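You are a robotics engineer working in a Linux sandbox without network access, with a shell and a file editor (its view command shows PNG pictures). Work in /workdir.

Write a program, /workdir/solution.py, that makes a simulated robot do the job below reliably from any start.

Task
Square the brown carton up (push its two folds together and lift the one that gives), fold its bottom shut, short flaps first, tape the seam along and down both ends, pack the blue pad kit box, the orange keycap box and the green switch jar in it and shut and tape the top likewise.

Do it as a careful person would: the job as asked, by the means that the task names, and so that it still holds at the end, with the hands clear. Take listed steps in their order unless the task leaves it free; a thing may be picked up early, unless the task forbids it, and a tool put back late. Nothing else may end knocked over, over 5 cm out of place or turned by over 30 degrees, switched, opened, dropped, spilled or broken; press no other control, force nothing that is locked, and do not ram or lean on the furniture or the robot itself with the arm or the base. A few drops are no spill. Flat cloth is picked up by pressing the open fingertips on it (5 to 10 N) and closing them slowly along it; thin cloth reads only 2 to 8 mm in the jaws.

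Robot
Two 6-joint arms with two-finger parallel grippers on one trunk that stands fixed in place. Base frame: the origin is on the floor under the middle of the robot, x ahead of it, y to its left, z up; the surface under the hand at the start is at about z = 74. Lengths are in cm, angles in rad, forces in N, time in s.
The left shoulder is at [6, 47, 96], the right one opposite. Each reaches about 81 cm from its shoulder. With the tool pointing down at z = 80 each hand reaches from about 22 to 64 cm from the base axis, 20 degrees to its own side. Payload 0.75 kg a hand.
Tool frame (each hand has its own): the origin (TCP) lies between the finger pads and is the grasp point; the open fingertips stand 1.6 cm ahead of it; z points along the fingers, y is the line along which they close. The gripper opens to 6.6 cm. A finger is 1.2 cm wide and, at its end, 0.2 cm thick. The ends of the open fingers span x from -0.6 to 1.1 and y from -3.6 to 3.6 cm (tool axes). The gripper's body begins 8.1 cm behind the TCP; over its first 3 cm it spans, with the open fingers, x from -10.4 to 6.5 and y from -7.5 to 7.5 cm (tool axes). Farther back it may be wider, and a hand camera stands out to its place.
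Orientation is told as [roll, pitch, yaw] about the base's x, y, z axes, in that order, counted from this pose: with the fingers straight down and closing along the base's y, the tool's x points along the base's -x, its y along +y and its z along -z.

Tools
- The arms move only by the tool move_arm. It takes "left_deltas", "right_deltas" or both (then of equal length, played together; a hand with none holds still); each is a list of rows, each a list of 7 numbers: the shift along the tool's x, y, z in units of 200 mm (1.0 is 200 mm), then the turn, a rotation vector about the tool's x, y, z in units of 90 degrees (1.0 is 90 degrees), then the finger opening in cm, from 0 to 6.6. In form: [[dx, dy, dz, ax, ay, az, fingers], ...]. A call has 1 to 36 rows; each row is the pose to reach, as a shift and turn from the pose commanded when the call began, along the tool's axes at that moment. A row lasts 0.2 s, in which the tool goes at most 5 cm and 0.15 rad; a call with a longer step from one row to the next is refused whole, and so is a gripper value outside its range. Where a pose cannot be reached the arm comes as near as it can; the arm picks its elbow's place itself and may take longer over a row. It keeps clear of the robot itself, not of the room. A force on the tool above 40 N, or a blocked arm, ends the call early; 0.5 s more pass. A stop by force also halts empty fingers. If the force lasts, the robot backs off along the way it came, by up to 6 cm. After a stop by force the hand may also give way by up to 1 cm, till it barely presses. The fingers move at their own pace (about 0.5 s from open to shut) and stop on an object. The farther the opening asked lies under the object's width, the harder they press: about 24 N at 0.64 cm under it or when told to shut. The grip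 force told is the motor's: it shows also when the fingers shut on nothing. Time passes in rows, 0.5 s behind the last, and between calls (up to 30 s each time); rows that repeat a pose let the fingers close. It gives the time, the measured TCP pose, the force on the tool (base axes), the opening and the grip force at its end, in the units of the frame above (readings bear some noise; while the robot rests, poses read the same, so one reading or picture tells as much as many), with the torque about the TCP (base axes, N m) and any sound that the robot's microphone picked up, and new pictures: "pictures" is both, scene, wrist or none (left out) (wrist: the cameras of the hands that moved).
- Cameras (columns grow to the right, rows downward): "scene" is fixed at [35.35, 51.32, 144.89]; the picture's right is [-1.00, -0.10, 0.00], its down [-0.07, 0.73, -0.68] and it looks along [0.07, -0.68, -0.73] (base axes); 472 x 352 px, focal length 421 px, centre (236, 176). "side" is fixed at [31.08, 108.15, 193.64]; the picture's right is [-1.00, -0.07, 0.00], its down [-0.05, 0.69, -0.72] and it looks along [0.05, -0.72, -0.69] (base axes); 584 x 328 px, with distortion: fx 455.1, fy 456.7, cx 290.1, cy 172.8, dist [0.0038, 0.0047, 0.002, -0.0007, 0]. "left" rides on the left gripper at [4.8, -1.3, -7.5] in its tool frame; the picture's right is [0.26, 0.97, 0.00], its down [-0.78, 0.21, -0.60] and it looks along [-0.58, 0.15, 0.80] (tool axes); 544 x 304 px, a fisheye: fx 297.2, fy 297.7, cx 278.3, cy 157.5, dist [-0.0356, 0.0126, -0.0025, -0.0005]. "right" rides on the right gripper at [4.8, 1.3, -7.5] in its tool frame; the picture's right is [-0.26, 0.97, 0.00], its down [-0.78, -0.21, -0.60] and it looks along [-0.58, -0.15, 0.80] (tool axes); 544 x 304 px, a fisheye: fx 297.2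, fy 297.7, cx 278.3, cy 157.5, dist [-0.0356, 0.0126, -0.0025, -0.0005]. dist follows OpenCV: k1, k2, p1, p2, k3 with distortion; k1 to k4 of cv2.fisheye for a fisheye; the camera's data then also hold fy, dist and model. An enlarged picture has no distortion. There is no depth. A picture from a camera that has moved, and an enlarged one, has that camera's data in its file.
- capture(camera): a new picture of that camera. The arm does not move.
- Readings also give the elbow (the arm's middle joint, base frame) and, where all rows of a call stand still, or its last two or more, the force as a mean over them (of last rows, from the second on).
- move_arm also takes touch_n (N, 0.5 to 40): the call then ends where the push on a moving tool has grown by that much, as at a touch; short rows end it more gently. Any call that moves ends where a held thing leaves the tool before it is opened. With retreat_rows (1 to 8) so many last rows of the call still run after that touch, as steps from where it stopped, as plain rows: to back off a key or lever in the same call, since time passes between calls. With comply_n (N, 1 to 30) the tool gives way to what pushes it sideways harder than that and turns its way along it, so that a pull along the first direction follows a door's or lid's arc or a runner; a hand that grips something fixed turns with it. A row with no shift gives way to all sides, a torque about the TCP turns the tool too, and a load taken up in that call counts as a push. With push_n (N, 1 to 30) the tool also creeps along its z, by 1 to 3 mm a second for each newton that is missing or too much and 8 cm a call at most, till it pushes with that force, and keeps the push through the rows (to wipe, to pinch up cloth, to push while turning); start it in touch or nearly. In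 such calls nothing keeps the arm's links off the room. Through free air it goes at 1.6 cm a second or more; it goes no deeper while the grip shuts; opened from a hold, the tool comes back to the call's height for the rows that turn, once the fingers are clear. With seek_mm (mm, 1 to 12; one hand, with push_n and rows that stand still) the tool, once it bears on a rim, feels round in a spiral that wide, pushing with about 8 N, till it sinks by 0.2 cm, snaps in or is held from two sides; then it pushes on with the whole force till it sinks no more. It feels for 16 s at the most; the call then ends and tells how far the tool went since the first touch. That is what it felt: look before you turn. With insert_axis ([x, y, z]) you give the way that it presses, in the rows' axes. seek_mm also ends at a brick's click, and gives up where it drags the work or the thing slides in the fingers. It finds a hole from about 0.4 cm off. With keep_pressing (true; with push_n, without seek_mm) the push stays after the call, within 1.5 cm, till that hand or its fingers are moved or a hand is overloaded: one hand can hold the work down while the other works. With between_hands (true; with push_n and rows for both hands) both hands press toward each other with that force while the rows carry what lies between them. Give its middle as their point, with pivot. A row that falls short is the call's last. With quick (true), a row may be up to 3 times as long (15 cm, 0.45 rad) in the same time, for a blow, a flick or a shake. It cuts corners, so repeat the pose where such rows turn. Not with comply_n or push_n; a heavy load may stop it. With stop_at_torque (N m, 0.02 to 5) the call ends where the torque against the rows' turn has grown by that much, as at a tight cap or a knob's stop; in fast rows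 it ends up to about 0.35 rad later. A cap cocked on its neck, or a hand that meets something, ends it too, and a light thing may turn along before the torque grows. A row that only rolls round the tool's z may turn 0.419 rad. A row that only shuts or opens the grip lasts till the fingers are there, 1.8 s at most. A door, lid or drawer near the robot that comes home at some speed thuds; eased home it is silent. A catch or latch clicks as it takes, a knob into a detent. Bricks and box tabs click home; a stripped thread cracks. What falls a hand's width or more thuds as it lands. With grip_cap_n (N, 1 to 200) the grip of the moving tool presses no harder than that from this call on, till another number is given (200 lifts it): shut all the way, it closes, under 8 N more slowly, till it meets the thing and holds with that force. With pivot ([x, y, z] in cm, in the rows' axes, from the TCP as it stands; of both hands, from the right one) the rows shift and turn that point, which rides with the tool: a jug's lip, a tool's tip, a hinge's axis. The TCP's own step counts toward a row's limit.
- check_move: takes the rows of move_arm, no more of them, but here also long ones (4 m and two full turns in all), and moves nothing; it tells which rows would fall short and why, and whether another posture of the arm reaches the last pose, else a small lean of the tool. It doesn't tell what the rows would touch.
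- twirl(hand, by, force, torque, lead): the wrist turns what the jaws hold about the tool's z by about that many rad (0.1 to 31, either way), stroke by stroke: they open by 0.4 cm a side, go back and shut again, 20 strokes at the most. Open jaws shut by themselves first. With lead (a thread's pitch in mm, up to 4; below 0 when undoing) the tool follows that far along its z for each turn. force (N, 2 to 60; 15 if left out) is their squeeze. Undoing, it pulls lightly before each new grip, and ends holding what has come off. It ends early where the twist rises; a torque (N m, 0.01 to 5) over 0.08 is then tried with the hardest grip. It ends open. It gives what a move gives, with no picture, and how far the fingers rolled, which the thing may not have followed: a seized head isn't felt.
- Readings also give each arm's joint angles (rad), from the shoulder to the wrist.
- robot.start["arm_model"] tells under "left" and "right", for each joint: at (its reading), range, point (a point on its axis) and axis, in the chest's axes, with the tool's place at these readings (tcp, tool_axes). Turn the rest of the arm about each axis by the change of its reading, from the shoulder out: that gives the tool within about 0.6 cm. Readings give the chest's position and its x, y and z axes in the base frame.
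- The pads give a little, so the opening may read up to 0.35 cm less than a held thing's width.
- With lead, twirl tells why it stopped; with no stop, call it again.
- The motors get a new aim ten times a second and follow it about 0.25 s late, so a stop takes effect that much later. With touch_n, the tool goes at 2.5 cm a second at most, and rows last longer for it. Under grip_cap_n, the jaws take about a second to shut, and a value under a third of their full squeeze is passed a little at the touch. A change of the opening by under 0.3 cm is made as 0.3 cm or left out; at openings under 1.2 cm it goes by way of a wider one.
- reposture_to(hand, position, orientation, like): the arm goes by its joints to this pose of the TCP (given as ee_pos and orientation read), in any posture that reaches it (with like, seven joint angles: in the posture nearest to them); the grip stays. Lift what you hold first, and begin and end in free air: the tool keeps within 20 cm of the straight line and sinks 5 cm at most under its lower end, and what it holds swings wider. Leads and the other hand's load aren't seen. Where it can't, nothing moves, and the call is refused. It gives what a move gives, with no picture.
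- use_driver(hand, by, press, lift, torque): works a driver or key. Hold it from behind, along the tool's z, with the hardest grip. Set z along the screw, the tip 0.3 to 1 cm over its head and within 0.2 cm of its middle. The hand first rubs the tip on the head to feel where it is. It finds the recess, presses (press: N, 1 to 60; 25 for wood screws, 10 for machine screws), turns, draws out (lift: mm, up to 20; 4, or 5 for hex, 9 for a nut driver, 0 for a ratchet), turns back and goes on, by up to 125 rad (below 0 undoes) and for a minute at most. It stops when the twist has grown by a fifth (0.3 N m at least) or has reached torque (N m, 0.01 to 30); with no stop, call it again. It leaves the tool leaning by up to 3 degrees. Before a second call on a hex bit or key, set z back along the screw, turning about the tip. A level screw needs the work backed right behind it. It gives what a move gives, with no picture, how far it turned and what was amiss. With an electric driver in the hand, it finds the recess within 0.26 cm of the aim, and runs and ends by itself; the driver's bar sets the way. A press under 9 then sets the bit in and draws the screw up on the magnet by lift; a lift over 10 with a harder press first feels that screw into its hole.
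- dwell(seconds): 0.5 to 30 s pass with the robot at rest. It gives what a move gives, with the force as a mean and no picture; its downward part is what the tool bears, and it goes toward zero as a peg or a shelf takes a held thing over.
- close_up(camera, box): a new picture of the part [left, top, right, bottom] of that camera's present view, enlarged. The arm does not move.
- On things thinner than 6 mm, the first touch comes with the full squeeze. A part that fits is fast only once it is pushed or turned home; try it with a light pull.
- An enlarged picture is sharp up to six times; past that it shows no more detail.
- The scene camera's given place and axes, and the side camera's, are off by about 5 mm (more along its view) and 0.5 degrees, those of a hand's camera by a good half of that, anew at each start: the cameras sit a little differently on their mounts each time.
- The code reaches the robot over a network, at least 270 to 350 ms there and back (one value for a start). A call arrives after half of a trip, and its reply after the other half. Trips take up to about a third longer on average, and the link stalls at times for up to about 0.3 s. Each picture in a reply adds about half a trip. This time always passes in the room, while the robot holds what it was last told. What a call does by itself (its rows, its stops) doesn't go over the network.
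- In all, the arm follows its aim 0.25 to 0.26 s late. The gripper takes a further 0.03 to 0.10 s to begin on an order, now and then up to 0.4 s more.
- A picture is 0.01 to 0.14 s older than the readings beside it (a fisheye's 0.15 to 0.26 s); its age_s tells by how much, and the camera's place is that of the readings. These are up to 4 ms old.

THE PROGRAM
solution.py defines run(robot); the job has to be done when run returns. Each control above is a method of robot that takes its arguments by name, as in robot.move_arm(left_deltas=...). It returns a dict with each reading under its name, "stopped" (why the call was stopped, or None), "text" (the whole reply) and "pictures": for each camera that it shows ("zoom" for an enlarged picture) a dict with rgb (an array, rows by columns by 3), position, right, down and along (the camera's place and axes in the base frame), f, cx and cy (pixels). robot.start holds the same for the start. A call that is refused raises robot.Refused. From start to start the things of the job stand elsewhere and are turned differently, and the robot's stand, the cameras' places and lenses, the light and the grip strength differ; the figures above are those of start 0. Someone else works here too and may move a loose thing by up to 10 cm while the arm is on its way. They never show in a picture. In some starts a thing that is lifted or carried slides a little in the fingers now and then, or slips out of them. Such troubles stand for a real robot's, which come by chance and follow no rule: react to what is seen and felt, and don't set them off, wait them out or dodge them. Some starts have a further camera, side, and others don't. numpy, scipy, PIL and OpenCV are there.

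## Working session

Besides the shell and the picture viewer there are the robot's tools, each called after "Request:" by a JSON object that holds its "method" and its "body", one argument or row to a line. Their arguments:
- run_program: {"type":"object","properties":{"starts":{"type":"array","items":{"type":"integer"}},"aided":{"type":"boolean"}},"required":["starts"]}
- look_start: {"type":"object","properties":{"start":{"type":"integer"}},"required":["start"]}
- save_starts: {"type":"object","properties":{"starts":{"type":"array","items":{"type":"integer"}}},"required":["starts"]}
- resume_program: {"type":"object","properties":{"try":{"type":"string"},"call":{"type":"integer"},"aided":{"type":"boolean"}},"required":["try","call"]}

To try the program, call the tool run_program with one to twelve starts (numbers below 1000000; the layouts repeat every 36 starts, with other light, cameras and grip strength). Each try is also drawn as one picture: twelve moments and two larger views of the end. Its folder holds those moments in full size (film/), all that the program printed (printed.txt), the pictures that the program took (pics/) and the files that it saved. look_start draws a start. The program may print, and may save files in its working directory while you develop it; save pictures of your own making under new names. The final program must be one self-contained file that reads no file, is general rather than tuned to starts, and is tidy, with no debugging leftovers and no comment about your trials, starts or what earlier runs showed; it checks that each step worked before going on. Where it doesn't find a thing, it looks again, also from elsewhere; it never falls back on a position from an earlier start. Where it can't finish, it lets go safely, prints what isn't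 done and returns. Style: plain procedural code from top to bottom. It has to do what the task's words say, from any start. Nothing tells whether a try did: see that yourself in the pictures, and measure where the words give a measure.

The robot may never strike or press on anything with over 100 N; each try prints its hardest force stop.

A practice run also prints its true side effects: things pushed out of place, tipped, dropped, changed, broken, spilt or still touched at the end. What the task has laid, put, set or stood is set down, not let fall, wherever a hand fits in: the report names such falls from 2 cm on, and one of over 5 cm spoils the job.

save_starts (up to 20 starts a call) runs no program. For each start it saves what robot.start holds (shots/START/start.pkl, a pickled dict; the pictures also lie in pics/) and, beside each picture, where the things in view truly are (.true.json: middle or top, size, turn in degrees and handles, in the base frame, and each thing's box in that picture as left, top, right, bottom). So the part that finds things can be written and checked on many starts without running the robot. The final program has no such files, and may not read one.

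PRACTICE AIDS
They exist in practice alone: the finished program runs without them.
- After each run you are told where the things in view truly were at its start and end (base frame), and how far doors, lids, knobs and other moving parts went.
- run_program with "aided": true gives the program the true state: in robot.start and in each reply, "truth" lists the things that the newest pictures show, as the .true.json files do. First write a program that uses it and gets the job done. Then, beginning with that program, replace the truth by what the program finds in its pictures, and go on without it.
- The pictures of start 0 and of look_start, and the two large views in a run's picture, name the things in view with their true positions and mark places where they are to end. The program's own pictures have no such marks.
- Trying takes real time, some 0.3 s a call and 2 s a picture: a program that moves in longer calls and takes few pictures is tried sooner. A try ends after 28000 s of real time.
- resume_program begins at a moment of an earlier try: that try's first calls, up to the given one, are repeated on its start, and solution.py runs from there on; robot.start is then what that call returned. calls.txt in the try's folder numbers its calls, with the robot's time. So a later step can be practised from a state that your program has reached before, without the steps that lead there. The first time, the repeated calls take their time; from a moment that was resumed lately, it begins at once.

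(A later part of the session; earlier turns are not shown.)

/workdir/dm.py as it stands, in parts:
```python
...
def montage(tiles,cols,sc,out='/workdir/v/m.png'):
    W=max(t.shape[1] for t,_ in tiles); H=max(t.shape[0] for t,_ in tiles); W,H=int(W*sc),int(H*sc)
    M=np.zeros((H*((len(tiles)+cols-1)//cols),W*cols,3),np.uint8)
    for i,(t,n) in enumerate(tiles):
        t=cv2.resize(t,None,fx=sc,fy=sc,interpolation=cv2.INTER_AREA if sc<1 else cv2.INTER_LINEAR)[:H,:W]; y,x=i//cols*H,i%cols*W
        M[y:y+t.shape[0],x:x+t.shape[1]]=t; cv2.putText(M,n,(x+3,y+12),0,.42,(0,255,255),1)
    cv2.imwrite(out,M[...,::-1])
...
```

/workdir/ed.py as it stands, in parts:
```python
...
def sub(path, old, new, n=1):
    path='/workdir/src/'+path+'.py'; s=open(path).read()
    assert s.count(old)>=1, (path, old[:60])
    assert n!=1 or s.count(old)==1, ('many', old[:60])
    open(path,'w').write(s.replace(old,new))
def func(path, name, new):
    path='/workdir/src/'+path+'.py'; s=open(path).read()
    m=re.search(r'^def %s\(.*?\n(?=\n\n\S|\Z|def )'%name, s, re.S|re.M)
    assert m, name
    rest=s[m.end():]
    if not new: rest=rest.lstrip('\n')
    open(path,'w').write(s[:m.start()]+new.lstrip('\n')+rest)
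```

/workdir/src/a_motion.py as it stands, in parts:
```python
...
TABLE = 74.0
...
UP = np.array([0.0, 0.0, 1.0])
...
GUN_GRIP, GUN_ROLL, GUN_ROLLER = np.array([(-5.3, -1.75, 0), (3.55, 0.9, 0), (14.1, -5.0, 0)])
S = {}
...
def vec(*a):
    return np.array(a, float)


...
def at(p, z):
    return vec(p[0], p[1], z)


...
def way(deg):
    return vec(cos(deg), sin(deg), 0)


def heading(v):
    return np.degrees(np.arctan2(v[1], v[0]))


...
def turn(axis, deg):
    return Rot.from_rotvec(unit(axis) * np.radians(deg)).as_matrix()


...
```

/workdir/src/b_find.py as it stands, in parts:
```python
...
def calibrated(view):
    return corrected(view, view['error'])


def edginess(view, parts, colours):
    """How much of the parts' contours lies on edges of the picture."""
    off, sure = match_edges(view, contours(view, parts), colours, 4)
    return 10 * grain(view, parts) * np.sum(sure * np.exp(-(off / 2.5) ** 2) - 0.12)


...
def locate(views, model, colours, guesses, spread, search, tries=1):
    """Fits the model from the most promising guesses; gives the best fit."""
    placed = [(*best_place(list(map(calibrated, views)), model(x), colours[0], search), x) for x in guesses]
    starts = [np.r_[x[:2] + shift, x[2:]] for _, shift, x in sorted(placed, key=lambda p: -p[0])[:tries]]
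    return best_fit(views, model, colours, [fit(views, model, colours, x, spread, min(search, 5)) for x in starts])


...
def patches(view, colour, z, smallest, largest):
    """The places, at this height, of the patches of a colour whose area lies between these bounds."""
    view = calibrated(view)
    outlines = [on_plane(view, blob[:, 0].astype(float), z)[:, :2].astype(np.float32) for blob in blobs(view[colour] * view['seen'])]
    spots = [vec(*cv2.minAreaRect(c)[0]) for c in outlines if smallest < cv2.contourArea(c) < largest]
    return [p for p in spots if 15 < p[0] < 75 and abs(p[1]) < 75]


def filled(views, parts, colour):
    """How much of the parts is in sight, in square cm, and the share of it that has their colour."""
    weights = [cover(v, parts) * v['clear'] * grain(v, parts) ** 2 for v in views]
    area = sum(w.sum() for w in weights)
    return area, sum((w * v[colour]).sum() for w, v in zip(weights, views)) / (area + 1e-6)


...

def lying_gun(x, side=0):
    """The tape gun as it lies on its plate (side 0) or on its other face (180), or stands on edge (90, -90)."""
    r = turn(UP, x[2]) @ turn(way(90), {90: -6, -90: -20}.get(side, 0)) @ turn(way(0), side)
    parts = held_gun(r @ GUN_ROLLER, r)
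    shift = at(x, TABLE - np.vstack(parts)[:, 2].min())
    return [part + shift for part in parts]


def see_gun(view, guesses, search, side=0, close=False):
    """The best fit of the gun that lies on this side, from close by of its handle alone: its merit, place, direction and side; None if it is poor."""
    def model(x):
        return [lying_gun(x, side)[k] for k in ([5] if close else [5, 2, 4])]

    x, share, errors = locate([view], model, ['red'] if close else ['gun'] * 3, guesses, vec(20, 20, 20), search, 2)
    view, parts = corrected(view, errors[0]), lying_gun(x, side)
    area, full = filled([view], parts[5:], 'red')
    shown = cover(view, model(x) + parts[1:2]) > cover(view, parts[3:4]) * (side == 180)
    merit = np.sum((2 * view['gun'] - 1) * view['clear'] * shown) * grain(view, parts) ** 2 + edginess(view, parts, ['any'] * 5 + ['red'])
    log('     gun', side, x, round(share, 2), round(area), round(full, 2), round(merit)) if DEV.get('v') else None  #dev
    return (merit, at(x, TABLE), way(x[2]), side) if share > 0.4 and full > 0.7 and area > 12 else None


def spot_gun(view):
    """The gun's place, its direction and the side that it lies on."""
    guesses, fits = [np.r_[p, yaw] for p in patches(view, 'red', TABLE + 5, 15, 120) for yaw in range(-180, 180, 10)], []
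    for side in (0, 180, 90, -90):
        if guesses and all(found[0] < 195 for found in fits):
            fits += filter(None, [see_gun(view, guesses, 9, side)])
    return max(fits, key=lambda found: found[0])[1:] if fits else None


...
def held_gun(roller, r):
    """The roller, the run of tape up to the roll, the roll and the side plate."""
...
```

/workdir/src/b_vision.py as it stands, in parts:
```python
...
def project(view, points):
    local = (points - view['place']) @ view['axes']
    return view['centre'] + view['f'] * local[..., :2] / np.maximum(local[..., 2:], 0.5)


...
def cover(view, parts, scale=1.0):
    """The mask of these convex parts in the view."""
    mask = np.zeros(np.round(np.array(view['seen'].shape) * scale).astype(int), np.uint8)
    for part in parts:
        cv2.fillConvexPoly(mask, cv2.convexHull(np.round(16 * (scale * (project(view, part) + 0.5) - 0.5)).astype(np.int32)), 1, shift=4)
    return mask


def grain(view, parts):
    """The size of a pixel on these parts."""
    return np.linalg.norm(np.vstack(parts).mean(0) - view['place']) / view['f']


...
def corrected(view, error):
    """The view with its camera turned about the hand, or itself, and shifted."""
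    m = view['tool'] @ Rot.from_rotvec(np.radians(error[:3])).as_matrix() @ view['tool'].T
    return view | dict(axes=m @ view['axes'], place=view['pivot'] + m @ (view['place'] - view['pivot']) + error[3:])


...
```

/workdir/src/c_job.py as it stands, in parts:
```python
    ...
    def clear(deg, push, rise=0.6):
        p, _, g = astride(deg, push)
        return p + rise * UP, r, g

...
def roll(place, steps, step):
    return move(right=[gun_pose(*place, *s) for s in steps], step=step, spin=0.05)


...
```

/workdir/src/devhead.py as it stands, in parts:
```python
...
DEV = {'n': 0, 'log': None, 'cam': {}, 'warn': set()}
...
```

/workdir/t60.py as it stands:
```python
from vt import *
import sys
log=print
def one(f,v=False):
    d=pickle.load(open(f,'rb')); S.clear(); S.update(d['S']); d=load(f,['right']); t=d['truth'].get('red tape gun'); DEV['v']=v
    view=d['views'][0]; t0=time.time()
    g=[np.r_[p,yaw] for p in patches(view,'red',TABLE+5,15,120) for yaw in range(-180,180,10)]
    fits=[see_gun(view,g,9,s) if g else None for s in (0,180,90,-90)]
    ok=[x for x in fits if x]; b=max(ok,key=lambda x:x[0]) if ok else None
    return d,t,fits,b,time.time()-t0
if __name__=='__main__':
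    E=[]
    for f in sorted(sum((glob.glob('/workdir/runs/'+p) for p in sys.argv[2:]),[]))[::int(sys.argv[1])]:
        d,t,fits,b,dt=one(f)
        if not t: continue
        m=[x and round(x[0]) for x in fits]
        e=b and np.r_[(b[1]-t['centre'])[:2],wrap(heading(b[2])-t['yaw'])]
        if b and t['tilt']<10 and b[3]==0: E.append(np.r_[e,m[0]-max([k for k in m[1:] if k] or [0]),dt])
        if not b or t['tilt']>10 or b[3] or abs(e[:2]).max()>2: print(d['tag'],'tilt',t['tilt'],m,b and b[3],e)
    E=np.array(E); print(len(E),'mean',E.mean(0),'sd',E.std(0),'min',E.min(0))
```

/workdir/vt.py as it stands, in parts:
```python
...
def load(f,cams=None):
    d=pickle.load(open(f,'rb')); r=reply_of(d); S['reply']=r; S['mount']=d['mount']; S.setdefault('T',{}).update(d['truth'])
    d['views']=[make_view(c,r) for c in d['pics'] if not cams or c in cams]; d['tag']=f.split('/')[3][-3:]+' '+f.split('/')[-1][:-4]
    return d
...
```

```bash
cd /workdir && export OMP_NUM_THREADS=1 OPENBLAS_NUM_THREADS=1 && cat > t64.py <<'E'
from vt import *
T=[]
for p in sys.argv[1:]:
    f=glob.glob('/workdir/runs/'+p)[0]
    d=pickle.load(open(f,'rb')); S.clear(); S.update(d['S']); d=load(f,['right']); v=d['views'][0]; t=d['truth'].get('red tape gun')
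    im=v['rgb'].astype(np.uint8).copy()
    if t:
        vv=calibrated(v); side=180 if t['tilt']>150 else -90 if t['tilt']>45 else 0
        for part in lying_gun(np.r_[t['centre'][:2],t['yaw']],side):
            cv2.polylines(im,[cv2.convexHull(np.round(project(vv,part)).astype(np.int32))],True,(0,255,0),1)
    T.append((np.vstack([im[40:360,100:620],np.dstack([v['red'],v['gun'],1-v['clear']])[40:360,100:620].__mul__(255).astype(np.uint8)]),d['tag']))
montage(T,3,1)
E
python3 t64.py 084_start165/data/11_* 084_start165/data/21_* 084_start165/data/30_* 084_start170/data/10_* 084_start176/data/08_* 083_start177/data/92_*
```

```text
(no output)
```

View /workdir/v/m.png

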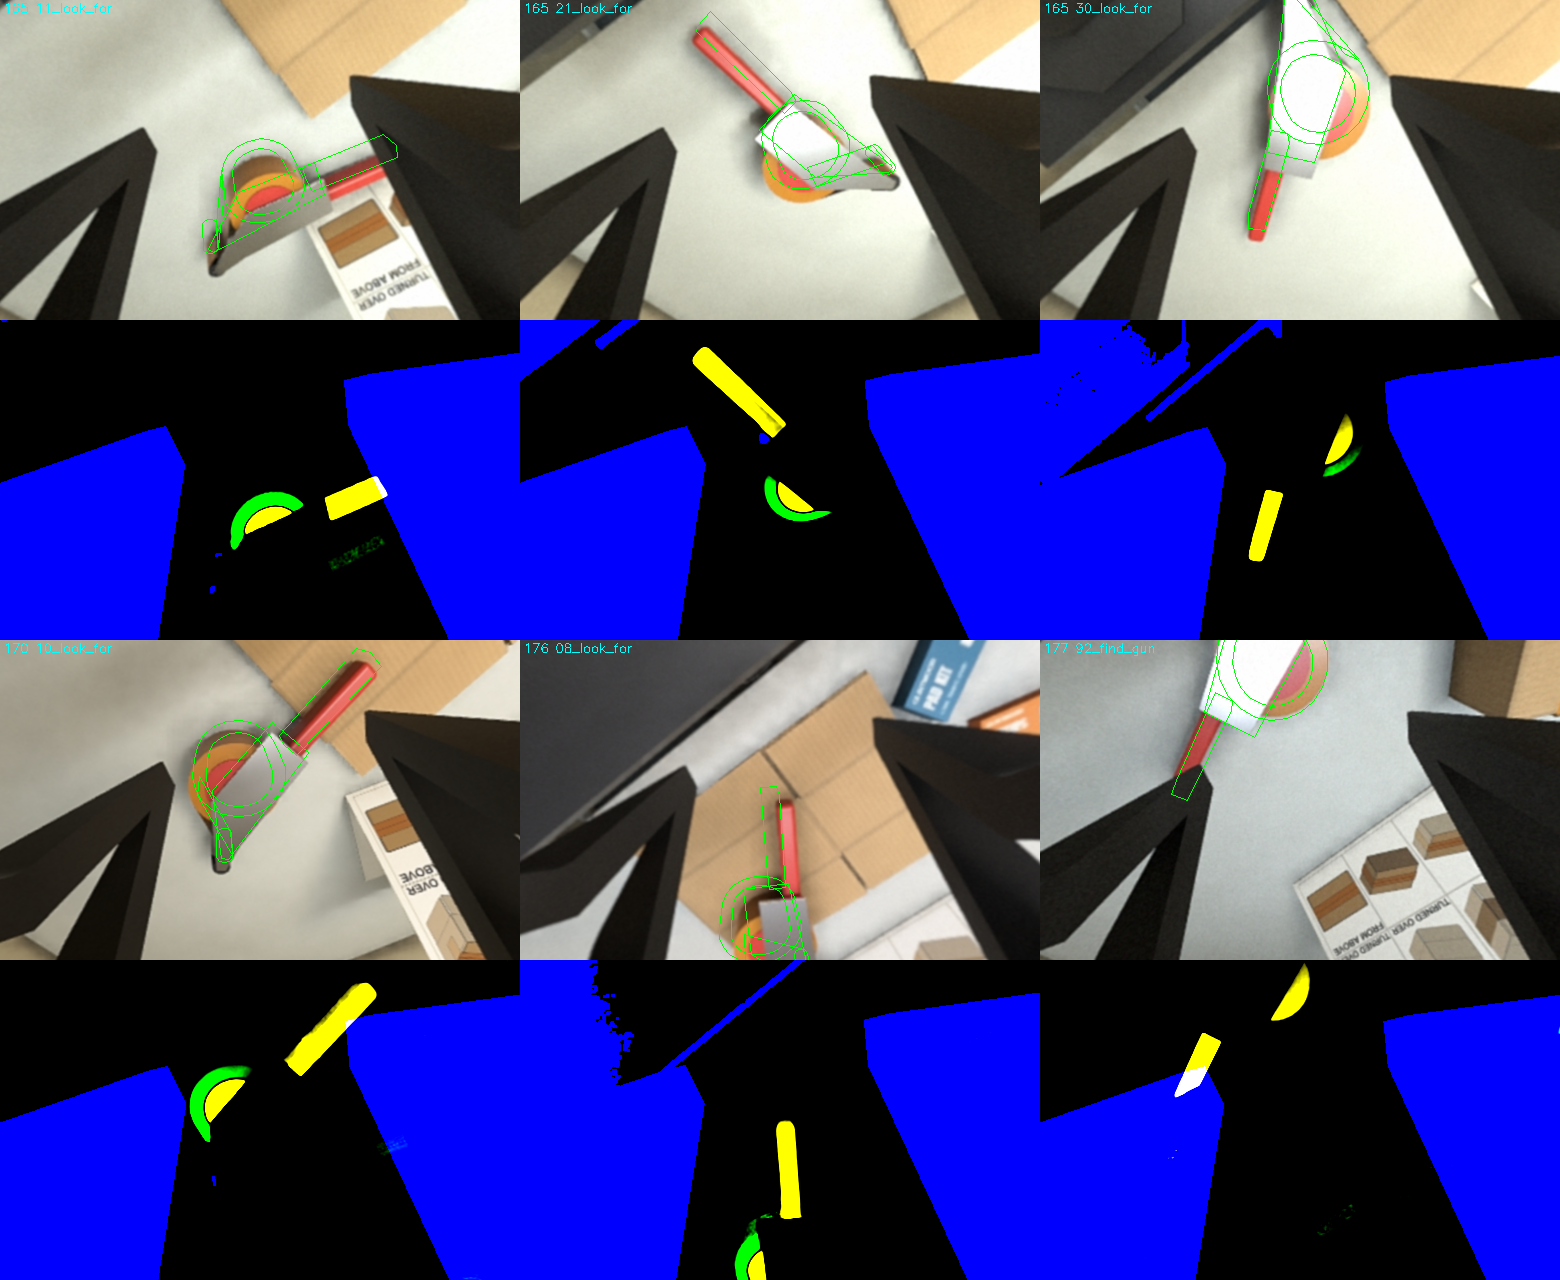

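```bash
cd /workdir && cat ed.py lg.sh; for s in 165 170 176; do echo == $s; grep -v '^ *gun ' runs/084_start$s/printed.txt | cut -c1-220 | head -70; done
```

```text
import re
def sub(path, old, new, n=1):
    path='/workdir/src/'+path+'.py'; s=open(path).read()
    assert s.count(old)>=1, (path, old[:60])
    assert n!=1 or s.count(old)==1, ('many', old[:60])
    open(path,'w').write(s.replace(old,new))
def func(path, name, new):
    path='/workdir/src/'+path+'.py'; s=open(path).read()
    m=re.search(r'^def %s\(.*?\n(?=\n\n\S|\Z|def )'%name, s, re.S|re.M)
    assert m, name
    rest=s[m.end():]
    if not new: rest=rest.lstrip('\n')
    open(path,'w').write(s[:m.start()]+new.lstrip('\n')+rest)
#!/bin/bash
# usage: lg.sh RUN [from-pattern] [grep -v pattern]
cd /workdir; for d in runs/$1*; do echo "#### $d"; sed -n "/${2:-.}/,\$p" $d/log.txt | grep -vE "${3:-^aside|took|^flat}" | sed -E "s/(ba|fr|le|ri)[BT]=-?[01] //g; s/np.float[0-9]*//g; s/array//g; s/ +/ /g; s/\[ /[/g; s/-0\. /0 /g; s/\.([] ])/\1/g" | cut -c1-150; done
== 165
== 170
== 176
```

```bash
cd /workdir && for s in 165 170 176; do echo == $s; cat runs/084_start$s/log.txt | cut -c1-200 | head -60; done
```

```text
== 165
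  #1 tube [ 32.9  -5.  -89.3   4.6] share 0.76
       err [0.6 0.3 0.2 2.6] w [ 1.  0. -0.]
  #3 blue  (array([26.6, 12.3]), 170, 5.4) err [ 0.4 -0.3] 0
  #3 orang (array([40.7, 23. ]), 119, 4.8) err [0.1 0. ] 0
  #3 green (array([50.4, 14. ]), 0, 5.0) err [0.1 0. ] 0
  #3 gun (array([ 40.7, -47.9]), -10, 0) None
edge 21.3 18
  #4 gun (array([ 39.5, -48. ]), -9, 0) err [ 0.2 -1. ] 1 tilt 0
  #5 gun (array([ 39.4, -47.5]), -7, 0) err [ 0.1 -0.5] 3 tilt 0
  #6 gun (array([ 39.4, -46.6]), -7, 0) err [0.1 0.4] 3 tilt 0
  gun up r p=[ 34.9 -47.7  87.9] err=[-0.5  0.3 -0.5] F=[ 1.  1. -9.] o=2.18 g=32.2
  TEXT 62 heard: thud
DROPPED 0 0.32 ([52.2, -34.7, 76.7], -101.0, 176)
== dropped call 66 t=94
  LIMIT 96 right ['far'] [ 50.2 -13.6 102.1] [0.6, 0.81, 0.45, 0.14, 1.83, 0.83] 60.1
  LIMIT 97 right ['far'] [ 50.2 -13.6 102.1] [0.6, 0.81, 0.45, 0.14, 1.83, 0.83] 60.1
  #12 gun (array([ 61.9, -15.6]), 84, 180) err [ 8.2 18.9] -177 tilt 174
   gun off home [21.2 32.4] 94
  LIMIT 104 right ['far'] [ 50.3 -13.5 103.1] [0.6, 0.71, 0.59, 0.14, 1.71, 0.81] 59.4
  LIMIT 105 right ['far'] [ 50.2 -13.6 102.1] [0.6, 0.81, 0.45, 0.14, 1.83, 0.83] 60.1
  LIMIT 134 right ['far'] [ 50.1 -13.3 102.1] [0.6, 0.81, 0.44, 0.14, 1.83, 0.83] 60.1
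  LIMIT 135 right ['far'] [ 50.1 -13.3 102.1] [0.6, 0.81, 0.44, 0.14, 1.83, 0.83] 60.1
  #18 gun (array([ 61.8, -15.3]), 86, 180) err [ 7.  18.9] -180 tilt 175
  LIMIT 141 right ['far'] [ 50.7 -13.9 101.5] [0.59, 0.81, 0.46, 0.13, 1.82, 0.9] 60.1
  #19 gun (array([ 60.4, -17. ]), 85, 180) err [ 5.3 17.1] 178 tilt 174
  #20 gun (array([ 59.3, -17.2]), 87, 180) err [ 4.  16.8] 180 tilt 174
  hanging r p=[ 54.9 -48.2 102.6] err=[ 0.  -0.2 -1.4] F=[ 5. -1. -7.] o=2.18 g=27.4
  on nose r p=[ 55.  -48.2  99.5] err=[ 0.1 -0.3 -0.5] F=[13. -1.  3.] o=2.2 g=9.7
  laid r p=[ 26.8 -47.9  77. ] err=[0.3 0.  0.1] F=[0. 0. 2.] o=2.93 g=8.8
  #25 gun (array([ 21.8, -50.3]), -170, 0) err [-16.1  -5.1] 178 tilt 174
  #26 gun (array([ 19.8, -49.4]), -166, 0) err [-17.9  -4.5] -177 tilt 175
  #27 gun (array([ 20.1, -48.9]), -166, 0) err [-17.5  -4.2] -177 tilt 174
  gun up r p=[ 25.7 -45.6  86.5] err=[ 0.3  0.1 -0.4] F=[-0. -1. -6.] o=2.3 g=31.7
  #29 gun (array([ 30.6, -42.3]), 128, 180) err [-0.6 -0.6] 0 tilt 176
   gun off home [-10.1   5.6] 138
  #32 gun (array([ 30.9, -42.9]), 129, 180) err [-0.3 -1.2] 1 tilt 176
  #33 gun (array([ 30.6, -42.2]), 131, 180) err [-0.6 -0.5] 3 tilt 176
  #34 gun (array([ 30.3, -42.1]), 131, 180) err [-0.9 -0.4] 3 tilt 176
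  hanging r p=[ 54.9 -48.3 103.5] err=[ 0.  -0.4 -0.5] F=[-13.   0.  -9.] o=2.18 g=31.8
  on nose r p=[ 54.9 -48.3 102.3] err=[-0.  -0.4  0.8] F=[ 4. -0.  8.] o=2.2 g=10.9
  laid r p=[ 23.8 -47.9  77.1] err=[0.1 0.  0.2] F=[1. 1. 7.] o=2.21 g=8.4
  #35 gun (array([ 35.1, -48.3]), -5, 0) err [ 0.2 -0.7] 1 tilt 0
  #36 gun (array([ 34.9, -48.3]), -3, 0) err [-0.  -0.7] 3 tilt 0
  #37 gun (array([ 35.4, -47.6]), -4, 0) err [0.5 0. ] 2 tilt 0
  TEXT 327 right hand out of reach, approached as far as the arm can: row 4 (row 4: the arm would meet the robot's body; short by 1.4 cm and 0.087 rad)
  gun up r p=[ 29.6 -48.8  80. ] err=[-0.1 -0.   0. ] F=[ 4. -1. -8.] o=2.27 g=31.8
  #38 gun (array([ 39.3, -50.3]), -17, 0) err [ 0.3 -1. ] 2 tilt 0
   gun off home [-1.4 -2.3] -7
  #39 gun (array([ 39.1, -50.1]), -17, 0) err [ 0.1 -0.8] 2 tilt 0
  #40 gun (array([ 39. , -49.7]), -15, 0) err [-0.  -0.4] 4 tilt 0
  #41 gun (array([ 39. , -48.8]), -15, 0) err [-0.   0.5] 4 tilt 0
  gun up r p=[ 34.8 -49.4  87.9] err=[-0.3  0.2 -0.5] F=[ 2. -3. -7.] o=2.18 g=32.6
DROPPED 1 0 ([35.7, -66.9, 78.9], 56.0, 90)
== dropped call 381 t=576
  #44 gun (array([ 35.3, -66.8]), 56, -90) err [-0.4  0.1] 0 tilt 90
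   gun off home [ -5.4 -18.9] 66
  #45 gun (array([ 35.3, -66.9]), 56, -90) err [-0.4 -0. ] 0 tilt 90
  #47 gun (array([ 41.8, -71.4]), 38, -90) err [ 1.3 -0.6] -2 tilt 90
  #49 gun (array([ 45.1, -77.2]), 23, -90) err [-0.3 -0. ] -1 tilt 90
  STOPPED 443 stopped in row 17 (right hand): the force on the tool passed its limit at 45 N (the readings are from after th
== 170
  #1 tube [ 34.   -1.4 -71.1   4.6] share 0.86
       err [ 0.5 -0.3 -1.   2.6] w [ 0.9  0.3 -0. ]
  #3 blue  (array([27.7, 17.6]), 156, 5.4) err [ 0.1 -0.6] 0
  #3 orang (array([39.4, 23.4]), 87, 4.8) err [ 0.1 -0.1] 0
  #3 green (array([47.2, 19.1]), 0, 5.0) err [ 0.3 -0.2] 0
  #3 gun (array([ 38.5, -47.6]), -24, 0) None
edge 18.8 18
  #4 gun (array([ 38.5, -46.9]), -24, 0) err [-0.2 -0.8] -1 tilt 0
  #5 gun (array([ 38.9, -46.7]), -23, 0) err [ 0.2 -0.6] 0 tilt 0
  #6 gun (array([ 38.8, -46.4]), -23, 0) err [ 0.1 -0.3] 0 tilt 0
  gun up r p=[ 33.7 -46.3  86.8] err=[-0.3 -0.  -0.2] F=[-1. -0. -8.] o=2.18 g=20.7
  TEXT 59 heard: thud
DROPPED 0 0.55 ([44.9, -30.9, 76.9], -67.0, 180)
== dropped call 63 t=98
  #9 gun (array([ 46.2, -31.8]), -67, 180) None
   gun off home [ 7.7 15.8] -43
  #10 gun (array([ 44.7, -31.7]), -67, 180) err [-0.2 -0.8] 0 tilt 180
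  #11 gun (array([ 44.9, -31. ]), -67, 180) err [ 0.  -0.1] 0 tilt 180
  #12 gun (array([ 44.8, -31.2]), -67, 180) err [-0.1 -0.3] 0 tilt 180
  hanging r p=[ 54.9 -47.6 103.4] err=[ 0.  -0.1 -0.6] F=[-15.   1.  -9.] o=2.18 g=20.8
  on nose r p=[ 55.1 -47.6 100.3] err=[ 0.2 -0.1  1. ] F=[ 9.  2. 13.] o=2.19 g=10.9
  laid r p=[ 26.  -47.8  77. ] err=[ 0.3 -0.2  0.1] F=[ 0. -2.  6.] o=2.31 g=10.3
  #13 gun (array([ 33.2, -47.5]), -6, 0) err [-0.3 -0.6] -1 tilt 0
  #14 gun (array([ 33.7, -47.6]), -6, 0) err [ 0.2 -0.7] -1 tilt 0
  #15 gun (array([ 34.3, -47.2]), -5, 0) err [ 0.8 -0.3] 0 tilt 0
  TEXT 149 right hand out of reach, approached as far as the arm can: row 1 (row 1: the arm would meet the robot's body; short by 1.5 cm and 0.087 rad)
  gun up r p=[ 27.7 -48.3  76.8] err=[ 0. -0.  0.] F=[3. 1. 2.] o=2.25 g=20.8
  #16 gun (array([ 37.4, -49.2]), -32, 0) err [-0.1 -0.7] -1 tilt 0
   gun off home [-1.2 -1.6] -8
  #17 gun (array([ 37.1, -49.8]), -32, 0) err [-0.4 -1.3] -1 tilt 0
  #18 gun (array([ 37.6, -49.2]), -31, 0) err [ 0.1 -0.7] 0 tilt 0
  #19 gun (array([ 37.5, -48.7]), -31, 0) err [ 0.  -0.2] 0 tilt 0
  gun up r p=[ 32.7 -48.   86.6] err=[-0.3  0.1 -0.4] F=[  1.  -1. -11.] o=2.18 g=20.3
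DROPPED 1 0 ([53.0, -65.3, 76.9], 53.0, 0)
== dropped call 201 t=330
  #21 gun (array([ 52.4, -65.7]), 53, 0) err [-0.6 -0.4] 0 tilt 0
   gun off home [ 13.9 -18.2] 77
  #22 gun (array([ 52.4, -65.8]), 53, 0) err [-0.6 -0.5] 0 tilt 0
  #23 gun (array([ 53.4, -65.3]), 53, 0) err [ 0.4 -0. ] 0 tilt 0
  #24 gun (array([ 53.6, -65.2]), 53, 0) err [0.6 0.1] 0 tilt 0
  STOPPED 245 stopped in row 6 (right hand): the arm was blocked (hand on something outside); the commanded pose is now the 
  gun up r p=[ 52.9 -66.5  80.3] err=[ 0.  -0.  -0.1] F=[-6.  4.  0.] o=2.2 g=20.5
  STOPPED 248 stopped in row 6 (right hand): the force on the tool passed its limit at 40 N (the readings are from after the
  #25 gun (array([ 35.4, -49.1]), -35, 0) err [-0.4 -0.7] -1 tilt 0
   gun off home [-3.1 -1.5] -11
  #26 gun (array([ 35.7, -49.8]), -34, 0) err [-0.1 -1.4] 0 tilt 0
  #27 gun (array([ 35.9, -48.9]), -34, 0) err [ 0.1 -0.5] 0 tilt 0
  #28 gun (array([ 36.4, -49. ]), -33, 0) err [ 0.6 -0.6] 1 tilt 0
  gun up r p=[ 31.5 -48.   86.8] err=[-0.2  0.  -0.2] F=[ 1. -1. -9.] o=2.18 g=20.3
DROPPED 2 0 ([43.9, -55.0, 90.3], -28.0, 84)
== dropped call 301 t=496
  #30 gun (array([ 35.7, -44.5]), -47, 0) err [-0.3 -0.9] -1 tilt 0
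   gun off home [-2.8  3.1] -23
  #31 gun (array([ 35.6, -44.4]), -47, 0) err [-0.4 -0.8] -1 tilt 0
  #32 gun (array([ 36. , -44.2]), -46, 0) err [ 0.  -0.6] 0 tilt 0
  #33 gun (array([ 36. , -43.7]), -46, 0) err [-0.  -0.1] 0 tilt 0
  gun up r p=[ 31.6 -41.9  86.8] err=[-0.1  0.1 -0.1] F=[-0.  2. -8.] o=2.18 g=21.0
  #34 gun (array([ 37. , -48.8]), -32, 0) err [-0.1 -0.8] 0 tilt 0
   gun off home [-1.6 -1.2] -8
== 176
  #1 tube [ 37.7  -3.9 -89.1   2.6] share 0.79
       err [0.4 0.1 0.9 0.6] w [ 1. -0. -0.]
  #3 blue  (array([29.5, 14.9]), 126, 5.4) err [1.  0.4] 1
  #3 orang (array([41.6, 20.5]), 78, 4.8) err [0.7 0.7] 1
  #3 green (array([51. , 19.8]), 0, 5.0) err [0.7 0.8] 0
  #3 gun (array([ 40.6, -43.2]), -9, 0) None
edge 20.3 18
  #4 gun (array([ 40.4, -42.2]), -9, 0) err [ 1.1 -0.2] 1 tilt 0
  #5 gun (array([ 39. , -42.4]), -7, 0) err [-0.3 -0.4] 3 tilt 0
  #6 gun (array([ 39.7, -42.1]), -7, 0) err [ 0.4 -0.1] 3 tilt 0
  gun up r p=[ 35.5 -43.6  86.5] err=[-0.2 -0.1 -0.4] F=[-1. -2. -7.] o=2.22 g=31.8
  TEXT 60 heard: thud
DROPPED 0 0.64 ([42.8, -18.8, 77.8], -33.0, 178)
== dropped call 64 t=93
  #8 gun (array([28.6, -7. ]), 156, 90) err [-14.2  11.8] -171 tilt 178
   gun off home [-12.1  36.1] 166
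  #12 gun (array([27. , -8.2]), 156, 90) err [-15.8  10.6] -171 tilt 178
  #16 gun (array([27.1, -8.1]), 156, 90) err [-15.7  10.7] -171 tilt 178
  #20 gun (array([ 45.1, -18. ]), -32, 180) err [2.3 0.8] 1 tilt 178
  #21 gun (array([ 43.8, -19. ]), -31, 180) err [ 1.  -0.2] 2 tilt 178
  #22 gun (array([ 43.3, -18.3]), -29, 180) err [0.5 0.5] 4 tilt 178
  hanging r p=[ 54.6 -43.2 103.3] err=[-0.2 -0.1 -0.7] F=[-6. -0. -5.] o=2.17 g=31.8
  on nose r p=[ 54.9 -43.3  98.9] err=[ 0.  -0.2 -0.3] F=[13.  1.  3.] o=2.19 g=10.8
  STOPPED 195 stopped in row 20 (right hand): the force on the tool passed its limit at 46 N (the readings are from after th
  laid r p=[ 38.2 -43.2  96.9] err=[0. 0. 0.] F=[-6.  1. -0.] o=2.43 g=6.4
  #24 gun (array([ 33.4, -53.5]), -17, 0) err [ 0.5 -0.4] 1 tilt 0
  #25 gun (array([ 32.6, -53.6]), -16, 0) err [-0.3 -0.5] 2 tilt 0
  #26 gun (array([ 33.1, -53.1]), -15, 0) err [0.2 0. ] 3 tilt 0
  TEXT 227 right hand out of reach, approached as far as the arm can: row 2 (row 2: the arm would meet the robot's body; short by 1.4 cm and 0.087 rad)
  gun up r p=[ 27.9 -53.4  77.9] err=[-0.   0.1  0. ] F=[ 5. -0. -6.] o=2.18 g=31.9
  #27 gun (array([ 39.9, -43.7]), -11, 0) err [ 1.  -0.4] 1 tilt 0
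   gun off home [-0.8 -0.5] -2
  #28 gun (array([ 39.8, -43.9]), -11, 0) err [ 0.9 -0.6] 1 tilt 0
  #29 gun (array([ 39.3, -43.9]), -9, 0) err [ 0.4 -0.6] 3 tilt 0
  #30 gun (array([ 38.5, -43.2]), -9, 0) err [-0.4  0.1] 3 tilt 0
  gun up r p=[ 35.1 -44.7  87.8] err=[-0.5 -0.  -0.6] F=[ 2. -2. -7.] o=2.17 g=32.5
DROPPED 1 0 ([46.2, -64.2, 76.9], 55.0, 0)
== dropped call 281 t=452
  #34 gun (array([ 46.5, -64.3]), 55, 0) err [ 0.3 -0.1] 0 tilt 0
   gun off home [  5.8 -21.2] 65
  #35 gun (array([ 46.4, -64.4]), 56, 0) err [ 0.2 -0.2] 1 tilt 0
  #36 gun (array([ 46.1, -65. ]), 57, 0) err [-0.1 -0.8] 2 tilt 0
  #37 gun (array([ 46.1, -64.2]), 57, 0) err [-0.1 -0. ] 2 tilt 0
  gun up r p=[ 46.  -64.9  85.1] err=[ 0.8  4.  -1.9] F=[  4.  22. -15.] o=2.17 g=32.3
  STOPPED 339 stopped in row 4 (right hand): the force on the tool passed its limit at 40 N (the readings are from after the
  #38 gun (array([ 39.5, -43.6]), -8, 0) err [ 0.9 -0.2] 1 tilt 0
   gun off home [-1.2 -0.5] 2
  #39 gun (array([ 39.5, -44. ]), -8, 0) err [ 0.9 -0.6] 1 tilt 0
  #40 gun (array([ 38.5, -43.8]), -6, 0) err [-0.1 -0.4] 3 tilt 0
  #41 gun (array([ 38.2, -43.4]), -5, 0) err [-0.4 -0. ] 4 tilt 0
  gun up r p=[ 34.8 -45.   88. ] err=[-0.5 -0.  -0.4] F=[  0.  -2. -10.] o=2.17 g=31.8
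DROPPED 2 0 ([42.7, -47.9, 76.9], 131.0, 0)
== dropped call 395 t=635
  #45 gun (array([ 43.2, -48.4]), 133, 0) err [ 0.5 -0.5] 2 tilt 0
   gun off home [ 2.6 -5.3] 142
  #46 gun (array([ 43.2, -48.4]), 132, 0) err [ 0.5 -0.5] 1 tilt 0
  #47 gun (array([ 42.9, -48.4]), 133, 0) err [ 0.2 -0.5] 2 tilt 0
  #48 gun (array([ 42.7, -48.1]), 133, 0) err [-0.  -0.2] 2 tilt 0
  gun up r p=[ 47.1 -50.7  86.3] err=[-0.2 -0.2 -0.6] F=[-4.  1. -7.] o=2.17 g=32.8
  #49 gun (array([ 41.2, -44. ]), -11, 0) err [ 1.  -0.4] 1 tilt 0
```

```bash
cd /workdir && export OMP_NUM_THREADS=1 OPENBLAS_NUM_THREADS=1 && cp -r src /tmp/src_bak11 && cat > e1.py <<'E'
from ed import *
func('b_find','lying_gun','''
def lying_gun(x, side=0):
    """The tape gun as it lies on its plate (side 0), on edge (90, -90), or with the plate on top (180), which hides most of the roll."""
    r = turn(UP, x[2]) @ turn(way(90), {90: -6, -90: -20}.get(side, 0)) @ turn(way(0), side)
    parts = held_gun(r @ GUN_ROLLER, r)
    for k in (2, 4) if side == 180 else ():
        parts[k] += np.maximum(2.5 - parts[k] @ r[:, 1:2], 0) * r[:, 1]
    shift = at(x, TABLE - np.vstack(parts)[:, 2].min())
    return [part + shift for part in parts]
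''')
func('b_find','see_gun','''
def see_gun(view, guesses, search, side=0, close=False):
    """The best fit of the gun that lies on this side, from close by of its handle alone: its merit, place, direction and side; None if it is poor."""
    def model(x):
        return [lying_gun(x, side)[k] for k in ([5] if close else [5, 2, 4])]

    x, share, errors = locate([view], model, ['red'] if close else ['gun'] * 3, guesses, vec(20, 20, 20), search, 2)
    view, parts = corrected(view, errors[0]), lying_gun(x, side)
    (area, full), roll = filled([view], parts[5:], 'red'), np.prod(filled([view], parts[2:3], 'gun'))
    shown = cover(view, model(x) + parts[1:2] * (side != 180)) > cover(view, parts[3:4]) * (side == 180)
    merit = np.sum((2 * view['gun'] - 1) * view['clear'] * shown) * grain(view, parts) ** 2 + edginess(view, parts, ['any'] * 5 + ['red'])
    log('     gun', side, x, round(share, 2), round(area), round(full, 2), round(roll), round(merit)) if DEV.get('v') else None  #dev
    return (merit, at(x, TABLE), way(x[2]), side) if share > 0.4 and full > 0.7 and area > 12 and (close or roll > 8) else None
''')
E
PYTHONPATH=. python3 e1.py; cat > t65.py <<'E'
from t60 import *
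for p in sys.argv[1:]:
    f=glob.glob('/workdir/runs/'+p)[0]
    d,t,fits,b,dt=one(f,True)
    print(d['tag'],t and (t['centre'],t['yaw'],t['tilt']),'->',b and (b[3],b[1][:2],round(heading(b[2]))))
E
python3 t65.py 084_start165/data/{07,11,12,18,21,22,23,24,25,28,30}_* 084_start170/data/{07,10}_* 084_start176/data/{08,20}_* 083_start177/data/92_* 2>&1 | sed 's/084_start//'
```

```text
165 07_look_for ([52.7, -34.7, 76.8], -102.0, 174) -> None
Traceback (most recent call last):
  File "/workdir/t65.py", line 4, in <module>
    d,t,fits,b,dt=one(f,True)
                  ~~~^^^^^^^^
  File "/workdir/t60.py", line 8, in one
    fits=[see_gun(view,g,9,s) if g else None for s in (0,180,90,-90)]
          ~~~~~~~^^^^^^^^^^^^
  File "lib", line 751, in see_gun
NameError: name 'log' is not defined
```

```bash
cd /workdir && export OMP_NUM_THREADS=1 OPENBLAS_NUM_THREADS=1 && echo "log=print" >> vt.py && python3 t65.py 084_start165/data/{07,11,12,18,21,22,23,24,25,28,30}_* 084_start170/data/{07,10}_* 084_start176/data/{08,20}_* 083_start177/data/92_* 2>&1 | sed 's/084_start//'
```

```text
165 07_look_for ([52.7, -34.7, 76.8], -102.0, 174) -> None
     gun 0 [ 57.8 -15.3  84.7] 0.85 36 0.86 0 64
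     gun 180 [ 56.7 -35.  -95.8] 0.52 45 0.71 35 102
     gun 90 [ 59.6 -15.5  89.1] 0.85 37 0.88 0 62
     gun -90 [ 55.9 -15.5 104.2] 0.74 34 0.87 0 48
165 11_look_for ([53.2, -34.5, 76.7], -100.0, 176) -> (180, array([ 56.7, -35. ]), -96)
165 12_look_for ([53.6, -34.5, 76.7], -99.0, 175) -> None
165 18_look_for ([54.6, -34.1, 76.7], -95.0, 176) -> None
     gun 0 [ 20.4 -39.   60. ] 0.0 0 0.0 0 -16
     gun 180 [ 38.7 -47.6  12.2] 0.44 38 0.84 21 119
     gun 90 [ 39.2 -48.9   0.6] 0.14 54 0.58 19 -19
     gun -90 [ 32.6 -49.  167.7] 0.14 35 0.15 26 -34
165 21_look_for ([38.7, -46.5, 76.7], 14.0, 176) -> (180, array([ 38.7, -47.6]), 12)
165 22_look_for ([38.5, -46.3, 76.7], 13.0, 176) -> None
     gun 0 [ 36.7 -41.5  23.7] 0.25 33 0.39 0 -9
     gun 180 [ 37.7 -46.6  12.5] 0.6 32 0.58 23 75
     gun 90 [ 38.4 -40.8 130.6] 0.09 48 0.21 0 -66
     gun -90 [ 39.9 -39.5 126.1] 0.14 34 0.24 0 -48
165 23_look_for ([38.3, -45.9, 76.7], 13.0, 175) -> None
     gun 0 [  21.8  -50.3 -169.8] 0.89 32 0.82 0 50
     gun 180 [ 42.  -48.1   3.2] 0.18 42 0.65 29 43
     gun 90 [  22.6  -49.4 -168.7] 0.36 39 0.72 0 27
     gun -90 [ 21.8 -47.3 180.9] 0.51 36 0.7 0 23
165 24_look_for ([38.2, -45.8, 76.7], 12.0, 176) -> None
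165 25_look_for ([37.9, -45.3, 76.7], 12.0, 176) -> None
     gun 0 [ 26.6 -42.2 128.6] 0.3 39 0.43 0 -8
     gun 180 [ 41.5 -61.  -51.1] 0.71 36 0.73 0 62
     gun 90 [ 41.3 -60.4 -64. ] 0.18 49 0.54 0 -22
     gun -90 [ 40.3 -60.9 -67.5] 0.2 47 0.52 0 -1
165 28_look_for ([31.2, -41.7, 76.7], 128.0, 176) -> None
     gun 0 [ 30.3 -59.6 140. ] 0.0 4 0.0 0 -15
     gun 180 [ 32.6 -43.3 127.4] 0.32 35 0.63 12 53
     gun 90 [ 29.3 -56.1 140. ] 0.0 6 0.0 0 -44
     gun -90 [ 29.8 -56.6 140. ] 0.0 5 0.0 0 -9
165 30_look_for ([31.2, -41.7, 76.7], 128.0, 176) -> None
170 07_look_for ([44.9, -30.9, 76.9], -67.0, 180) -> None
     gun 0 [ 38.1 -14.1 113.1] 0.48 54 0.73 0 -8
     gun 180 [ 46.7 -32.6 -65.9] 0.55 51 0.7 32 120
     gun 90 [  44.8  -15.2 -115.7] 0.04 31 0.0 23 -61
     gun -90 [  45.3  -14.7 -126. ] 0.05 0 0.0 20 -12
170 10_look_for ([44.9, -30.9, 76.9], -67.0, 180) -> (180, array([ 46.7, -32.6]), -66)
     gun 0 [ 40.3 -14.9 116. ] 0.07 49 0.15 28 -94
     gun 180 [ 45.  -17.9 -32.8] 0.67 33 0.89 27 105
     gun 90 [ 43.6 -19.4 -52.7] 0.23 51 0.46 24 -21
     gun -90 [ 47.4 -23.1 -55.2] 0.22 57 0.36 23 -8
176 08_look_for ([42.8, -18.8, 77.8], -33.0, 178) -> (180, array([ 45. , -17.9]), -33)
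     gun 0 [ 49.8 -25.2 -60.9] 0.1 48 0.37 19 -19
     gun 180 [ 44.9 -18.2 -32.3] 0.72 34 0.89 24 109
     gun 90 [ 37.7 -15.4 137.2] 0.19 48 0.1 23 -58
     gun -90 [ 43.4 -19.3 -52. ] 0.21 53 0.48 22 -14
176 20_look_for ([42.8, -18.8, 77.8], -33.0, 178) -> (180, array([ 44.9, -18.2]), -32)
177 92_find_gun ([30.5, -34.5, 76.7], 122.0, 176) -> None
```

```bash
cd /workdir && export OMP_NUM_THREADS=1 OPENBLAS_NUM_THREADS=1 && cat > e1.py <<'E'
from ed import *
func('b_find','see_gun','''
def see_gun(view, guesses, search, side=0, close=False):
    """The best fit of the gun that lies on this side, from close by of its handle alone: its merit, place, direction and side; None if it is poor."""
    def model(x):
        return [lying_gun(x, side)[k] for k in ([5] if close else [5, 2, 4])]

    x, share, errors = locate([view], model, ['red'] if close else ['gun'] * 3, guesses, vec(20, 20, 20), search, 2)
    if side == 180 and not close:
        x, share, errors = locate([view], lambda x: model(x)[:1], ['red'], [x + (0, 0, yaw) for yaw in (-10, 0, 10)], vec(20, 20, 20), 4)
    view, parts = corrected(view, errors[0]), lying_gun(x, side)
    (area, full), roll = filled([view], parts[5:], 'red'), np.prod(filled([view], parts[2:3], 'gun'))
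    shown = cover(view, model(x) + parts[1:2] * (side != 180)) > cover(view, parts[3:4]) * (side == 180)
    merit = np.sum((2 * view['gun'] - 1) * view['clear'] * shown) * grain(view, parts) ** 2 + edginess(view, parts, ['any'] * 5 + ['red'])
    log('     gun', side, x, round(share, 2), round(area), round(full, 2), round(roll), round(merit)) if DEV.get('v') else None  #dev
    return (merit, at(x, TABLE), way(x[2]), side) if share > 0.4 and full > 0.65 and area > 12 and (close or roll > 7) else None
''')
sub('b_find',"patches(view, 'red', TABLE + 5, 15, 120)","red_patches(view)")
sub('b_find','def spot_gun(view):','''def red_patches(view):
    return [at(p, TABLE) for p in patches(view, 'red', TABLE + 4, 9, 130) if p[1] < 0]


def spot_gun(view):''')
sub('b_find','np.r_[p, yaw] for p in red_patches','np.r_[p[:2], yaw] for p in red_patches')
E
PYTHONPATH=. python3 e1.py; sed -i "s/np.r_\[p,yaw\] for p in patches(view,'red',TABLE+5,15,120)/np.r_[p[:2],yaw] for p in red_patches(view)/" t60.py;  python3 t65.py 084_start165/data/{07,11,12,18,21,22,23,24,25,28,30}_* 084_start170/data/{07,10}_* 084_start176/data/{08,20}_* 083_start177/data/92_* 2>&1 | sed 's/084_start//' | grep -v 'gun -\?90'
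```

```text
165 07_look_for ([52.7, -34.7, 76.8], -102.0, 174) -> None
     gun 0 [ 57.8 -15.4  85. ] 0.81 36 0.86 0 61
     gun 180 [ 56.5 -33.  -96.2] 0.81 36 0.88 28 77
165 11_look_for ([53.2, -34.5, 76.7], -100.0, 176) -> (180, array([ 56.5, -33. ]), -96)
     gun 0 [ 59.2 -28.3 -98.5] 0.28 39 0.31 0 -18
     gun 180 [ 56.8 -23.8  76.8] 0.0 1 0.0 7 -38
165 12_look_for ([53.6, -34.5, 76.7], -99.0, 175) -> None
     gun 0 [ 59.8 -28.8 -95. ] 0.33 38 0.38 0 -7
     gun 180 [ 56.9 -24.4  75.1] 0.0 0 0.0 9 -36
165 18_look_for ([54.6, -34.1, 76.7], -95.0, 176) -> None
     gun 0 [  37.1  -58.1 -153.5] 0.11 43 0.19 0 -61
     gun 180 [ 39.2 -47.4  13.3] 0.82 40 0.83 19 133
165 21_look_for ([38.7, -46.5, 76.7], 14.0, 176) -> (180, array([ 39.2, -47.4]), 13)
     gun 0 [ 50.3 -41.   45.5] 0.1 43 0.22 0 -70
     gun 180 [  35.2  -49.7 -166. ] 0.27 34 0.28 13 -3
165 22_look_for ([38.5, -46.3, 76.7], 13.0, 176) -> None
     gun 0 [ 55.9 -42.6  31.2] 0.26 42 0.23 0 10
     gun 180 [ 38.4 -47.   13.6] 0.78 33 0.59 20 81
165 23_look_for ([38.3, -45.9, 76.7], 13.0, 175) -> None
     gun 0 [  21.8  -50.3 -169.8] 0.89 32 0.82 0 50
     gun 180 [ 39.6 -47.2  10.3] 0.91 33 0.82 15 66
165 24_look_for ([38.2, -45.8, 76.7], 12.0, 176) -> (180, array([ 39.6, -47.2]), 10)
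     gun 0 [ 37.2 -44.   11.8] 0.6 26 0.69 0 4
     gun 180 [ 37.9 -47.5  11.8] 1.0 26 0.69 0 62
165 25_look_for ([37.9, -45.3, 76.7], 12.0, 176) -> None
     gun 0 [  37.2  -58.2 -145. ] 0.11 44 0.18 0 -105
     gun 180 [ 39.8 -59.4 -51.8] 0.69 37 0.68 0 44
165 28_look_for ([31.2, -41.7, 76.7], 128.0, 176) -> None
     gun 0 [ 29.8 -59.  140. ] 0.0 5 0.0 0 -22
     gun 180 [ 32.6 -43.5 128.1] 0.64 35 0.63 12 54
165 30_look_for ([31.2, -41.7, 76.7], 128.0, 176) -> None
170 07_look_for ([44.9, -30.9, 76.9], -67.0, 180) -> None
     gun 0 [ 44.4 -45.8 -94.4] 0.12 37 0.19 0 0
     gun 180 [ 45.6 -31.3 -66.9] 0.8 52 0.77 27 118
170 10_look_for ([44.9, -30.9, 76.9], -67.0, 180) -> (180, array([ 45.6, -31.3]), -67)
     gun 0 [ 56.3 -27.4 -32.3] 0.31 28 0.38 0 16
     gun 180 [ 45.3 -17.9 -32. ] 0.78 33 0.9 26 104
176 08_look_for ([42.8, -18.8, 77.8], -33.0, 178) -> (180, array([ 45.3, -17.9]), -32)
     gun 0 [ 49.1 -26.1 -65.1] 0.13 50 0.32 20 -14
     gun 180 [ 45.2 -18.1 -31.8] 0.89 35 0.88 23 111
176 20_look_for ([42.8, -18.8, 77.8], -33.0, 178) -> (180, array([ 45.2, -18.1]), -32)
177 92_find_gun ([30.5, -34.5, 76.7], 122.0, 176) -> None
```

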